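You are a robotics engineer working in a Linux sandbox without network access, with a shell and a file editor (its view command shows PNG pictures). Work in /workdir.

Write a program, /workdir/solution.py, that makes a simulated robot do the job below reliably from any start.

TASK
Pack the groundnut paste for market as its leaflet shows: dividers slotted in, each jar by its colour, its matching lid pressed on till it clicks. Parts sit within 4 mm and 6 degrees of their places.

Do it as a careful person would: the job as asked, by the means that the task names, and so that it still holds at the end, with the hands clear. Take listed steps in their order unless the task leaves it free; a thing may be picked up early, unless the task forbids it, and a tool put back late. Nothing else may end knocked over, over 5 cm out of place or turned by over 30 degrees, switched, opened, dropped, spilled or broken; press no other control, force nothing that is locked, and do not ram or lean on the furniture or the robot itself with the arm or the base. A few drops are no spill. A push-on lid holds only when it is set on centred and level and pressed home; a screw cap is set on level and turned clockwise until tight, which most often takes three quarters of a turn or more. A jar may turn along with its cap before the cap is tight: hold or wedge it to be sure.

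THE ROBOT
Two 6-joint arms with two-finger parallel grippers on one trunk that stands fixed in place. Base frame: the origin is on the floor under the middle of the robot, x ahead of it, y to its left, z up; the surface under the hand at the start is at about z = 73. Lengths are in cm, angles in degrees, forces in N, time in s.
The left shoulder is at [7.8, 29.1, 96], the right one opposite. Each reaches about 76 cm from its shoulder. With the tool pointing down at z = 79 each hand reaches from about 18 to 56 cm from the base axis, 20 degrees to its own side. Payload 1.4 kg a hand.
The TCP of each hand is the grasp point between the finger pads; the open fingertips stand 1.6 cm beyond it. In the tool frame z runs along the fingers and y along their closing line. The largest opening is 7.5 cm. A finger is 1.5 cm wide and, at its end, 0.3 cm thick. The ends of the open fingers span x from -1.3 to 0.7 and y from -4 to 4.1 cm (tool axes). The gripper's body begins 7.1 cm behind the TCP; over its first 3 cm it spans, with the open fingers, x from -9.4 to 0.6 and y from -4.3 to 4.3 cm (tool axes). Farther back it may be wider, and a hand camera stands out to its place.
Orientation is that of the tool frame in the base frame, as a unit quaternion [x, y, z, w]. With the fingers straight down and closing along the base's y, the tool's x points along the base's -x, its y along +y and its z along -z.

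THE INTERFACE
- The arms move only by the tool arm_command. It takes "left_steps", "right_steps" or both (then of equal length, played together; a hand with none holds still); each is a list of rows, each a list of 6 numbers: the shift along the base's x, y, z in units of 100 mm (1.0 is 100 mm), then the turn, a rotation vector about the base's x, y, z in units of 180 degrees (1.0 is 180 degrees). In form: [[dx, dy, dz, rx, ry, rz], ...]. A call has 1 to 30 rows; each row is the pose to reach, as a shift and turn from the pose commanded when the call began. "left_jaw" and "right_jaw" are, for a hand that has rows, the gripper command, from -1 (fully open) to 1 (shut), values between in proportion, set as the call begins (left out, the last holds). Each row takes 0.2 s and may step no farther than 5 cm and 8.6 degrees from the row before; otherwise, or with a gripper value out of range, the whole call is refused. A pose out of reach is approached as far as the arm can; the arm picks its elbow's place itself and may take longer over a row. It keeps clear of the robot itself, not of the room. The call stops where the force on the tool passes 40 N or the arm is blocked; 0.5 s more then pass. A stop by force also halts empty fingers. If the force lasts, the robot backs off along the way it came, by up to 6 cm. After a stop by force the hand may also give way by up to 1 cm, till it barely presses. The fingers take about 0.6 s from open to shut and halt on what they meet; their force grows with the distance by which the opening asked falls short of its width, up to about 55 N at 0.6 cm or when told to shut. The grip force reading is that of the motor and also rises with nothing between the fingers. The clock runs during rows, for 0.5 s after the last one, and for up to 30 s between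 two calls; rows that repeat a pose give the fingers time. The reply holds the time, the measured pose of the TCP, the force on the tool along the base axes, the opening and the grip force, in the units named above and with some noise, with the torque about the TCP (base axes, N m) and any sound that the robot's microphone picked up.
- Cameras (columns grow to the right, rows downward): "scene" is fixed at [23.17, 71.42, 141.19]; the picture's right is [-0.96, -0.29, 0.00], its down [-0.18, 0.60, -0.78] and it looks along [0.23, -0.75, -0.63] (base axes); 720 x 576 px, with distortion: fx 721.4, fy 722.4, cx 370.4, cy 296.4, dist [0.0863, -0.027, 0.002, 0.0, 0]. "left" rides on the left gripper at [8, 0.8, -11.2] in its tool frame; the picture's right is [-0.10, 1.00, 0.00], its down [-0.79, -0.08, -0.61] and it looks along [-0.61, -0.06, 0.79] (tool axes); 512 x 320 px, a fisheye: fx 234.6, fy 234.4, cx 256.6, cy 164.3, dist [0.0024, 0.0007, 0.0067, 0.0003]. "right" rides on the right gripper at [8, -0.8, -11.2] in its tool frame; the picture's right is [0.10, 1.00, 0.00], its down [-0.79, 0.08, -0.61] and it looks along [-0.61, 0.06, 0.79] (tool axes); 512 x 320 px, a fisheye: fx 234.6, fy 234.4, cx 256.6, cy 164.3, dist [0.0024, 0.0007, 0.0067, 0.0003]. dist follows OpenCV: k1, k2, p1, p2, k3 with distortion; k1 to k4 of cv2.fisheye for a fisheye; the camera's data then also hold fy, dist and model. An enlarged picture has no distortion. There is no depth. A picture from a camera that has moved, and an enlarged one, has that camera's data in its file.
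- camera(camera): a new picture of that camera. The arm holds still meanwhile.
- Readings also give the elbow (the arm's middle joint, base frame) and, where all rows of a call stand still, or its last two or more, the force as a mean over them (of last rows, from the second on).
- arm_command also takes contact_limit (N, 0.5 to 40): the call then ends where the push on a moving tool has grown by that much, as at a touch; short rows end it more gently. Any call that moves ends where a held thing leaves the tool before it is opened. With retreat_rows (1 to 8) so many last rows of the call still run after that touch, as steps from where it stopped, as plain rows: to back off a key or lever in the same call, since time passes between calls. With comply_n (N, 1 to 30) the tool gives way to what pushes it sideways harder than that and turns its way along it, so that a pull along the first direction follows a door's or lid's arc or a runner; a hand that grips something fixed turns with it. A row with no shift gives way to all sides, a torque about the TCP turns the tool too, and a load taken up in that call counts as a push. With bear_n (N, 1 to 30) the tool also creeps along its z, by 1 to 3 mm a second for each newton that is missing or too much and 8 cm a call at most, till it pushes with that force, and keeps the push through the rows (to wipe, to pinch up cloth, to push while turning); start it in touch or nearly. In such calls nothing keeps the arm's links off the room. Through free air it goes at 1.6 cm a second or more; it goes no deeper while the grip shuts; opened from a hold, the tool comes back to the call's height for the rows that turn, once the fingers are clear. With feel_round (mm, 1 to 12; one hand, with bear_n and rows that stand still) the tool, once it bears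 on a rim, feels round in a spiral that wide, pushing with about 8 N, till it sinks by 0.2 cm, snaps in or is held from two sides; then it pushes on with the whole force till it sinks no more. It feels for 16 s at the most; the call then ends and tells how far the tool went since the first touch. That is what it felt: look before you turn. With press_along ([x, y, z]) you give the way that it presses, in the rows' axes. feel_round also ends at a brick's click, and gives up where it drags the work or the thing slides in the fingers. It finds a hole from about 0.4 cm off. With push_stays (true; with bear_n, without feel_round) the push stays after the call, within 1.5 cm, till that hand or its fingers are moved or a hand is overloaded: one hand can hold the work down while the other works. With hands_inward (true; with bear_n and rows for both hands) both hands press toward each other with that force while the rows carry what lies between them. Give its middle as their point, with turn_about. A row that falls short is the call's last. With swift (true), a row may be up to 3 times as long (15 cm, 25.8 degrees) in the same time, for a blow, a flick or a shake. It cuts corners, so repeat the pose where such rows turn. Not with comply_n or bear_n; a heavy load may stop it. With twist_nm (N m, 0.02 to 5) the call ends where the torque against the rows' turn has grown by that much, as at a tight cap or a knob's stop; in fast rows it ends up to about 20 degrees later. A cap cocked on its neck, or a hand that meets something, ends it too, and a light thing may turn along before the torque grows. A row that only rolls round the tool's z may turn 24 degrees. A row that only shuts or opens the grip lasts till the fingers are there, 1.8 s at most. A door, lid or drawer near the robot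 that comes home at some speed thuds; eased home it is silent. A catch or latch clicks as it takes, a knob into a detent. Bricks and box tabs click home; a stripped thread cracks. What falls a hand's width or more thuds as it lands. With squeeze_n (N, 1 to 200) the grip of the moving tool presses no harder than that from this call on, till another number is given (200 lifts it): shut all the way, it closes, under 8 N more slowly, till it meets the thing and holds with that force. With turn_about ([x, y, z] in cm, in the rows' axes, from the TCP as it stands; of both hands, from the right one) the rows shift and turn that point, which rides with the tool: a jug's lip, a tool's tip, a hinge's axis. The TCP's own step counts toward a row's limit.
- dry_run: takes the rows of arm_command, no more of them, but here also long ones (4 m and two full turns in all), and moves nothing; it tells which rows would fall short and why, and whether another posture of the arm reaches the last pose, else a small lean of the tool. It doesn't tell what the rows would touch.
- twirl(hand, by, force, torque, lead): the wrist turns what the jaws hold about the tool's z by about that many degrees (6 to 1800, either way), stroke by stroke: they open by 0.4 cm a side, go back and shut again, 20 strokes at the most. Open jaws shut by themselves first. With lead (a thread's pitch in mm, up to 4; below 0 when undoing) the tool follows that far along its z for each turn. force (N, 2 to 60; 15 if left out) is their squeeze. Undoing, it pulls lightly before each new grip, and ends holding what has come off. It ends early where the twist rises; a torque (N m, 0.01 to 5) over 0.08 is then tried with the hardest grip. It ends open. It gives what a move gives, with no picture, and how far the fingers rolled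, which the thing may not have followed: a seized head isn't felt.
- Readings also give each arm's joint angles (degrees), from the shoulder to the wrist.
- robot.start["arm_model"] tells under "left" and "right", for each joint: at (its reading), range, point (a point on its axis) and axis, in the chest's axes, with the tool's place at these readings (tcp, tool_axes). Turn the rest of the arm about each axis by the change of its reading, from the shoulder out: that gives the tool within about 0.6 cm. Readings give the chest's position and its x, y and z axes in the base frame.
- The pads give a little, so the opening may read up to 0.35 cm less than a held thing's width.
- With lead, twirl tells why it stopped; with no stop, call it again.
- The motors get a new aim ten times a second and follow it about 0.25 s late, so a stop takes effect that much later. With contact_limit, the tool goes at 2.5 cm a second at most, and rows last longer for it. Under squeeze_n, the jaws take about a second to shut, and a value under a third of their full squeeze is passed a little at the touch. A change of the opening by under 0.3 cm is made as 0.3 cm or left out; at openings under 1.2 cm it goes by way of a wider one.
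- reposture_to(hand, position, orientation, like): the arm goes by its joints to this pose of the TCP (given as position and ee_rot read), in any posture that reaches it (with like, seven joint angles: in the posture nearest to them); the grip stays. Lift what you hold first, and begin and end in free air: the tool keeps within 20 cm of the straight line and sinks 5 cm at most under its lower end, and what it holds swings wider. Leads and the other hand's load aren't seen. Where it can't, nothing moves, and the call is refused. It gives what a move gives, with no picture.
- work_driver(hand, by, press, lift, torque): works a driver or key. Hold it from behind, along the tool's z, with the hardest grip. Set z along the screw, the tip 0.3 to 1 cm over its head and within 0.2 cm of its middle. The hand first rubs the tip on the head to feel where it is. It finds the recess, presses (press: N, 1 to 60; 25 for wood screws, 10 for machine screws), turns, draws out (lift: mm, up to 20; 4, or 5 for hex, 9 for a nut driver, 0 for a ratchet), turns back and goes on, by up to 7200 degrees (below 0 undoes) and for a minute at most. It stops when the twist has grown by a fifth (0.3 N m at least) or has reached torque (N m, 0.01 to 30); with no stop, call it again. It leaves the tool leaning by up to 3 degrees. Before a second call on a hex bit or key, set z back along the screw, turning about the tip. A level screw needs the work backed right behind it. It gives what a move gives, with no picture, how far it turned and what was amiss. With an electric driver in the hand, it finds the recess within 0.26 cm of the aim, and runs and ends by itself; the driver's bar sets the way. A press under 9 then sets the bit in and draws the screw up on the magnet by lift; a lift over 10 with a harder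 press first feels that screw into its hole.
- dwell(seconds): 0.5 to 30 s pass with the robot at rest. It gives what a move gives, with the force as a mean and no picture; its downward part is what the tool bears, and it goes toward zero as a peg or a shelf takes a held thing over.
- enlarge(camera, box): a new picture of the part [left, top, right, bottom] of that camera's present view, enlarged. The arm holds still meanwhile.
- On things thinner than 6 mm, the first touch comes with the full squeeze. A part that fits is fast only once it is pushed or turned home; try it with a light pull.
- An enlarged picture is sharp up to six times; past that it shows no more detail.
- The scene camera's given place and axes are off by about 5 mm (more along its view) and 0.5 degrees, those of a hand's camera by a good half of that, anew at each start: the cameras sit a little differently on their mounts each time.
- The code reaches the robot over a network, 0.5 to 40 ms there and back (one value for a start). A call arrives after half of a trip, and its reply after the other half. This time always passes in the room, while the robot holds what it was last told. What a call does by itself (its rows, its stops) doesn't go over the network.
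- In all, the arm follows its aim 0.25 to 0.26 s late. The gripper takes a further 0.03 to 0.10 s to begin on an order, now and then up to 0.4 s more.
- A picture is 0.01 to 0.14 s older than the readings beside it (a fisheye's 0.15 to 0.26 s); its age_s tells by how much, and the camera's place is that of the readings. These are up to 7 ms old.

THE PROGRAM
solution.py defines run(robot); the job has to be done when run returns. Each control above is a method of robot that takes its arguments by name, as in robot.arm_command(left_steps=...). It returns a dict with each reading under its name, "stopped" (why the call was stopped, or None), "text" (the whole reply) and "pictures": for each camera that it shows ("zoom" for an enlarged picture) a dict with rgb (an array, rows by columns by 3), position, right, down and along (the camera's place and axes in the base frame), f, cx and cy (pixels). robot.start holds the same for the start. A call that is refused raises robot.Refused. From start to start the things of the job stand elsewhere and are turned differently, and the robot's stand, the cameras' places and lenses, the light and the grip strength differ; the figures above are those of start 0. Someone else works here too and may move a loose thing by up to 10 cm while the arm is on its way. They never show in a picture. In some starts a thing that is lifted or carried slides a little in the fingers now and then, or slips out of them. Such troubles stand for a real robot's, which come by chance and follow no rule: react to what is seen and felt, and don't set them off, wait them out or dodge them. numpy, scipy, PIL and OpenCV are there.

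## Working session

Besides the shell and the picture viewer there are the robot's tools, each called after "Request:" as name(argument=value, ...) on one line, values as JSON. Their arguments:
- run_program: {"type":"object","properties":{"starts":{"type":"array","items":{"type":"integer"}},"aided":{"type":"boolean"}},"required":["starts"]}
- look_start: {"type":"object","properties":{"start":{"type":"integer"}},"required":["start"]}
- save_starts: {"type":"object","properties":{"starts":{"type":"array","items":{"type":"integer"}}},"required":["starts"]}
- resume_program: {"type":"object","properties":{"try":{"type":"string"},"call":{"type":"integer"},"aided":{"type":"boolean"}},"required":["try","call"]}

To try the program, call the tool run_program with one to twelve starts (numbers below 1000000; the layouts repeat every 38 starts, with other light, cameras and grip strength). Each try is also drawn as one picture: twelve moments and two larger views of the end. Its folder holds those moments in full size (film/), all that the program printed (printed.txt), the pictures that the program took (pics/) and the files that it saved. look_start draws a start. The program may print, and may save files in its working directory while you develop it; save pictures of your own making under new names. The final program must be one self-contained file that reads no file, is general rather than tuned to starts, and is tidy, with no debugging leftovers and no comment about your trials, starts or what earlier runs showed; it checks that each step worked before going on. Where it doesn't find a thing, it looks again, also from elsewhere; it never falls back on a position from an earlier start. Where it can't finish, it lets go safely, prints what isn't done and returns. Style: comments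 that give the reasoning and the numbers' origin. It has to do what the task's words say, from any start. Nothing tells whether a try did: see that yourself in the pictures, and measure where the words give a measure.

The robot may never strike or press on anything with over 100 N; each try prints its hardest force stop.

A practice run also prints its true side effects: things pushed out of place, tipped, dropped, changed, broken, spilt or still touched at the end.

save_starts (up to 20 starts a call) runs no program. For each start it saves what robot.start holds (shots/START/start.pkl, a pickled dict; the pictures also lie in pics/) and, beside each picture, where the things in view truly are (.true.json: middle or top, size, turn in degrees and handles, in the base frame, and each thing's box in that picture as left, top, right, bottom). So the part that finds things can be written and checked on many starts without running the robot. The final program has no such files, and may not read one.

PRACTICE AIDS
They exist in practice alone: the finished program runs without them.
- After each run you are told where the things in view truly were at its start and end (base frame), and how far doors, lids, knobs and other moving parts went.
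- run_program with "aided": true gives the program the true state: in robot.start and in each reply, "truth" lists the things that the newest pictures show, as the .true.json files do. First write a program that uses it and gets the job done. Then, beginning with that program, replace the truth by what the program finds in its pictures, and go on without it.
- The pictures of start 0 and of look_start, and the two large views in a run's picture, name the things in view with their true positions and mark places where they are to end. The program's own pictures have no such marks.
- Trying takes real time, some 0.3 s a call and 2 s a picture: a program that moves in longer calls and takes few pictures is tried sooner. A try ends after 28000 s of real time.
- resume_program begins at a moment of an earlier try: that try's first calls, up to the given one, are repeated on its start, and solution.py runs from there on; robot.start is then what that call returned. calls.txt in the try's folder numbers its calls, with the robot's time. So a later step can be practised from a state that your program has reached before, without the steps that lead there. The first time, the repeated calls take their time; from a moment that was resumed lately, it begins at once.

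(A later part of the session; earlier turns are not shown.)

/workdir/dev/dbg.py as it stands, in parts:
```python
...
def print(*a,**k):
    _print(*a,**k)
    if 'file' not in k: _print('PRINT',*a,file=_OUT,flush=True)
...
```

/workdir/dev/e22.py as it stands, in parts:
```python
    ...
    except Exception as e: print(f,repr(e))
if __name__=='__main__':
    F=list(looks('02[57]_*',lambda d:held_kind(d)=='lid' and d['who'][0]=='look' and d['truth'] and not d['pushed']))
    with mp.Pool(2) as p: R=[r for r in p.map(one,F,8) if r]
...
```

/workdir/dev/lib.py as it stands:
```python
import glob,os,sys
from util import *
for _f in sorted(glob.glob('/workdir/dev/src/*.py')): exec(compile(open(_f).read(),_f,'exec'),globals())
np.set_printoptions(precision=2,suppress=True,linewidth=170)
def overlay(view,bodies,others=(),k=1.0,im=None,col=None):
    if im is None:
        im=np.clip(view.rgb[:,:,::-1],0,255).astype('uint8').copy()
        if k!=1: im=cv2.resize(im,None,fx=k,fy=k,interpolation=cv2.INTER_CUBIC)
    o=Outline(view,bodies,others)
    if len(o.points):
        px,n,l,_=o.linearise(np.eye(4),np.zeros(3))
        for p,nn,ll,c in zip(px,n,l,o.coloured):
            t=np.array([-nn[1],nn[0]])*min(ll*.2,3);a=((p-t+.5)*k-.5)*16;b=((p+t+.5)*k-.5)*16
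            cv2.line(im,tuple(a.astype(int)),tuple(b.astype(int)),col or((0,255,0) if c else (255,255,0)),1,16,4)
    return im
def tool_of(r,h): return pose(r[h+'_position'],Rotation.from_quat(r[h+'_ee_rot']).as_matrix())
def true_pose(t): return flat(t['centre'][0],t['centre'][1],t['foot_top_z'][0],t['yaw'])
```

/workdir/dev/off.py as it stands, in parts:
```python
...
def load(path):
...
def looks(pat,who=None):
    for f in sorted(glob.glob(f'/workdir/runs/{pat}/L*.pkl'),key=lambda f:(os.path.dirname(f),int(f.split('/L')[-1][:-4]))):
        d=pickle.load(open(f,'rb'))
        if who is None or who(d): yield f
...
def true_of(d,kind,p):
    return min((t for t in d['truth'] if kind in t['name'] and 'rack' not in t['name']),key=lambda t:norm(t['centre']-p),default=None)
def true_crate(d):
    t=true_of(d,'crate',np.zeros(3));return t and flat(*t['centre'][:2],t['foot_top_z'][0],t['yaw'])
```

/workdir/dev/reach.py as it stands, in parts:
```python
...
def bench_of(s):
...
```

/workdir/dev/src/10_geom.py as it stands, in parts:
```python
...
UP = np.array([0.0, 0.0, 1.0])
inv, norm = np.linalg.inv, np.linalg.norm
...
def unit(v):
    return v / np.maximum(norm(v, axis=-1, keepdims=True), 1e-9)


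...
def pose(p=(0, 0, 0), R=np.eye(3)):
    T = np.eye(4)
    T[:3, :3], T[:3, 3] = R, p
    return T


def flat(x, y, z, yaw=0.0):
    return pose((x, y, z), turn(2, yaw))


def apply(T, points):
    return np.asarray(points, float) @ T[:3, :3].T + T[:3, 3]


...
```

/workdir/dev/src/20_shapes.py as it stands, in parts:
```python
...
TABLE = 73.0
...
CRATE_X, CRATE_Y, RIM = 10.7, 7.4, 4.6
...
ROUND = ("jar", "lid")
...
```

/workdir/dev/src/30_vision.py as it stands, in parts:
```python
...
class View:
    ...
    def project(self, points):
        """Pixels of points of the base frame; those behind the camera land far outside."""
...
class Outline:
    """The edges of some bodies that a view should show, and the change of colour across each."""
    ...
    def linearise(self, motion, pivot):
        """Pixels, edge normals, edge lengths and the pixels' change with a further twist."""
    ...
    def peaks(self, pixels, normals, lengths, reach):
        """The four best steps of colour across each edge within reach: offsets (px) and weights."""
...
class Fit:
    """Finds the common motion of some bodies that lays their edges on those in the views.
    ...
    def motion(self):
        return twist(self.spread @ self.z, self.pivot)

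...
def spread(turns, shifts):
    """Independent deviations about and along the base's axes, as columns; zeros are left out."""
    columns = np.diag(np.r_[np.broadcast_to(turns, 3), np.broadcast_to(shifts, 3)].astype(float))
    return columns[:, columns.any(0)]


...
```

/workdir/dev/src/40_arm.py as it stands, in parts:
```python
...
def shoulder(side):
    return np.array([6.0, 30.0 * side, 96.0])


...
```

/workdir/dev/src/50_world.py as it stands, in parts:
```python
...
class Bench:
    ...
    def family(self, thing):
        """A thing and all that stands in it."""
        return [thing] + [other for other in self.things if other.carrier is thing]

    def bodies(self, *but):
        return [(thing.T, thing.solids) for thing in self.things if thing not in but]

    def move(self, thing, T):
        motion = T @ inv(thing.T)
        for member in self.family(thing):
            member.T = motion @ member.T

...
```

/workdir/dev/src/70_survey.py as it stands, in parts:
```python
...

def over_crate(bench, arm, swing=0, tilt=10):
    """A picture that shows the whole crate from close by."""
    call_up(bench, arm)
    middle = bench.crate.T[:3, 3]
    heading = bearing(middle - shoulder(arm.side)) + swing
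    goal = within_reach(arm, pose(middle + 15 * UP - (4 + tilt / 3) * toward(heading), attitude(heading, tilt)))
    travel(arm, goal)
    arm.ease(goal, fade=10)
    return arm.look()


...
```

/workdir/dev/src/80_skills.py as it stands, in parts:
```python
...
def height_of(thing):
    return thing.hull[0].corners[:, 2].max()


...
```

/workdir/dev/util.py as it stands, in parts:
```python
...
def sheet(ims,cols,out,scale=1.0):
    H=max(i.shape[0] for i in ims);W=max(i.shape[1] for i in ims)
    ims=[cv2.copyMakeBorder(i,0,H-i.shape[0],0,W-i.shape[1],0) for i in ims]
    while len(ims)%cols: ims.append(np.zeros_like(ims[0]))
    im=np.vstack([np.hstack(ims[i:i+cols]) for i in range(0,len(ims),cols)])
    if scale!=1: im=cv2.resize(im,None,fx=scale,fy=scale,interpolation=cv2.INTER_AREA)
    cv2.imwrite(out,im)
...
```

```bash
cd /workdir/dev; cat > e23.py <<'E'
from off import *
import multiprocessing as mp
def one(f):
    try:
        b,a,v,d=load(f);C=true_crate(d)
        if C is None: return
        b.move(b.crate,flat(*b.state[12:14],TABLE,b.state[14]))
        fam=b.family(b.crate);mem=[m for m in fam if m.kind not in ROUND];good=[]
        for o in fam[1:]:
            o.T=b.crate.T@o.seat
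            if o.kind in ROUND:
                q=true_of(d,o.kind,apply(C@o.seat,UP*height_of(o)/2))
                if q is not None:
                    e=apply(inv(C@o.seat),q['centre'])[:2]
                    if norm(e)<.7: o.T=o.T@pose((*e,0));good.append(o)
        fit=Fit([v],[(m.T,m.solids) for m in mem],b.bodies(*mem),b.crate.T[:3,3]+RIM*UP,spread(.6,.3));b.move(b.crate,fit.motion@b.crate.T)
        if fit.count<280 or fit.score<.62: return
        rows=[]
        for o in good:
            ol=Outline(v,[(o.T,o.solids)],b.bodies(o))
            if len(ol.points)<5: continue
            px,n,l,_=ol.linearise(np.eye(4),np.zeros(3));off,w=ol.peaks(px,n,l,5)
            L=apply(inv(o.T),ol.points);rad=unit(L*[1,1,0])@o.T[:3,:3].T
            dr=((v.project(ol.points+rad*.01)-px)*n).sum(1)/.01;dz=((v.project(ol.points+UP*.01)-px)*n).sum(1)/.01
            k=(w*np.exp(-.5*(off/3)**2)).argmax(1);i=np.arange(len(k));vert=abs(ol.tangents[:,2])>.9
            facing=(rad*unit(v.T[:3,3]-ol.points)).sum(1)
            rows+=[(o.kind,round(norm(p[:2]),3),p[2],vv,of,ww,r,z,fa,co) for p,vv,of,ww,r,z,fa,co in zip(L,vert,off[i,k],w[i,k],dr,dz,facing,ol.coloured)]
        return rows
    except Exception as e: print(f,repr(e))
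if __name__=='__main__':
    F=list(looks('02[57]_*',lambda d:d['who'][0] in('look','finish','over_crate') and d['truth'] and sum(t[4] is not None for t in d['things'])>4))
    with mp.Pool(2) as p: R=[x for r in p.map(one,F,8) if r for x in r]
    pickle.dump(R,open('e23.pkl','wb'))
E
OMP_NUM_THREADS=1 timeout 570 python3 e23.py
cat > e24.py <<'E'
import pickle,numpy as np,collections
R=pickle.load(open('e23.pkl','rb'));G=collections.defaultdict(list)
for k,r,z,v,of,w,dr,dz,fa,co in R:
    if v: key=(k,'side',round(r,1),int(z>1.3)+int(z>4.45) if k=='jar' else 0,'')
    else:
        zs=[0,1.3,4.45,4.95,6.2] if k=='jar' else [0,1.6]
        z0=min(zs,key=lambda q:abs(q-z));r0=min([2.7,2.35,2.15] if k=='jar' else [2.7],key=lambda q:abs(q-r-(.06 if z0 in(4.95,6.2) and abs(r-2.15)>.002 else 0)))
        key=(k,'ring',r0,z0,'near' if fa>.15 else 'far' if fa<-.15 else 'flank')
    G[key].append((of,w,dr,dz,co))
for k in sorted(G):
    of,w,dr,dz,co=np.array(G[k]).T
    if len(of)<100: continue
    g=w>.2;s=np.sign(dr) if k[1]=='side' or k[4]=='flank' else np.sign(dz);m=np.hypot(dr,dz);e=(of*s/m)[g]
    if g.sum()>10: print(k,len(of),'col %.1f found %.2f'%(co.mean(),g.mean()),'offset cm',np.percentile(e,[25,50,75]).round(2),'dir r,z %.2f %.2f'%(np.mean(dr*s/m),np.mean(dz*s/m)))
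E
python3 e24.py
```

```text
('jar', 'ring', 2.15, 6.2, 'far') 8792 col 0.8 found 0.98 offset cm [-0.01  0.03  0.06] dir r,z 0.72 0.64
('jar', 'ring', 2.15, 6.2, 'flank') 3074 col 1.0 found 0.97 offset cm [-0.04  0.02  0.06] dir r,z 0.99 -0.01
('jar', 'ring', 2.15, 6.2, 'near') 8321 col 1.0 found 0.98 offset cm [-0.04  0.    0.05] dir r,z -0.76 0.59
('jar', 'ring', 2.35, 4.95, 'flank') 1510 col 0.0 found 0.94 offset cm [-0.05 -0.    0.05] dir r,z 0.99 -0.11
('jar', 'ring', 2.35, 4.95, 'near') 7650 col 0.0 found 0.90 offset cm [-0.15 -0.09 -0.03] dir r,z -0.80 0.55
('jar', 'ring', 2.35, 6.2, 'far') 9188 col 0.5 found 0.85 offset cm [-0.05 -0.01  0.02] dir r,z 0.71 0.65
('jar', 'ring', 2.35, 6.2, 'flank') 2347 col 0.6 found 0.63 offset cm [-0.08  0.01  0.08] dir r,z 0.99 -0.01
('jar', 'ring', 2.35, 6.2, 'near') 7479 col 0.1 found 0.99 offset cm [-0.08 -0.03  0.08] dir r,z -0.77 0.58
('jar', 'ring', 2.7, 0, 'flank') 524 col 1.0 found 0.85 offset cm [-0.15 -0.1  -0.02] dir r,z 1.00 -0.07
('jar', 'ring', 2.7, 0, 'near') 205 col 1.0 found 0.79 offset cm [-0.15 -0.04  0.12] dir r,z -0.97 0.24
('jar', 'ring', 2.7, 1.3, 'flank') 1203 col 1.0 found 0.86 offset cm [-0.06  0.    0.06] dir r,z 1.00 -0.05
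('jar', 'ring', 2.7, 1.3, 'near') 796 col 1.0 found 0.92 offset cm [-0.05 -0.    0.05] dir r,z -0.95 0.29
('jar', 'ring', 2.7, 4.45, 'flank') 2599 col 1.0 found 0.74 offset cm [-0.22 -0.09  0.05] dir r,z 0.99 -0.06
('jar', 'ring', 2.7, 4.45, 'near') 8667 col 1.0 found 0.90 offset cm [0.03 0.08 0.13] dir r,z -0.81 0.53
('jar', 'ring', 2.7, 4.95, 'far') 2195 col 1.0 found 0.70 offset cm [-0.11  0.04  0.12] dir r,z 0.91 0.37
('jar', 'ring', 2.7, 4.95, 'flank') 3196 col 0.9 found 0.73 offset cm [-0.15 -0.03  0.08] dir r,z 0.99 -0.01
('jar', 'ring', 2.7, 4.95, 'near') 9031 col 0.2 found 0.98 offset cm [-0.06 -0.02  0.05] dir r,z -0.80 0.54
('jar', 'side', np.float64(2.4), 2, '') 2567 col 0.3 found 0.82 offset cm [-0.07 -0.01  0.05] dir r,z 1.00 -0.00
('jar', 'side', np.float64(2.7), 0, '') 979 col 1.0 found 0.87 offset cm [-0.1  -0.02  0.05] dir r,z 1.00 -0.00
('jar', 'side', np.float64(2.7), 1, '') 6397 col 1.0 found 0.71 offset cm [-0.13 -0.    0.09] dir r,z 1.00 -0.00
('jar', 'side', np.float64(2.7), 2, '') 1046 col 1.0 found 0.71 offset cm [-0.22 -0.08  0.07] dir r,z 1.00 -0.00
('lid', 'ring', 2.7, 0, 'flank') 296 col 1.0 found 0.90 offset cm [-0.04  0.01  0.04] dir r,z 0.99 -0.11
('lid', 'ring', 2.7, 0, 'near') 1397 col 1.0 found 0.95 offset cm [-0.03  0.01  0.06] dir r,z -0.78 0.57
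('lid', 'ring', 2.7, 1.6, 'far') 1807 col 0.9 found 0.98 offset cm [-0.05 -0.01  0.01] dir r,z 0.67 0.69
('lid', 'ring', 2.7, 1.6, 'flank') 533 col 0.8 found 0.97 offset cm [-0.01  0.03  0.07] dir r,z 0.99 0.01
('lid', 'ring', 2.7, 1.6, 'near') 1622 col 0.0 found 0.99 offset cm [-0.11 -0.08 -0.01] dir r,z -0.72 0.63
('lid', 'side', np.float64(2.7), 0, '') 898 col 0.9 found 0.94 offset cm [-0.02  0.02  0.06] dir r,z 1.00 -0.00
```

```bash
cd /workdir/dev; cat > top2.py <<'E'
from reach import *
ims=[]
for s in map(int,sys.argv[1:]):
    b=bench_of(s);im=np.full((400,520,3),255,np.uint8);f=lambda p:(int(260-p[1]*5.5),int(400-(p[0]-18)*5.5))
    for t in b.things:
        if t.kind in ROUND: cv2.circle(im,f(t.T[:2,3]),15,(0,0,200) if t.kind=='jar' else (200,100,0),1)
        else:
            for h in t.hull:
                P=apply(t.T,h.corners)[:,:2];cv2.polylines(im,[np.array([f(p) for p in P[ConvexHull(P).vertices]])],True,(0,0,0))
    for sd in(1,-1):
        for r in (55,65): cv2.circle(im,f(shoulder(sd)),int(r*5.5),(0,180,0))
    cv2.putText(im,str(s),(5,20),0,.7,(0,0,0),2);ims.append(im)
sheet(ims,3,'v/a.png')
E
python3 top2.py 15 24 25 26 33 30
```

```text
(no output)
```

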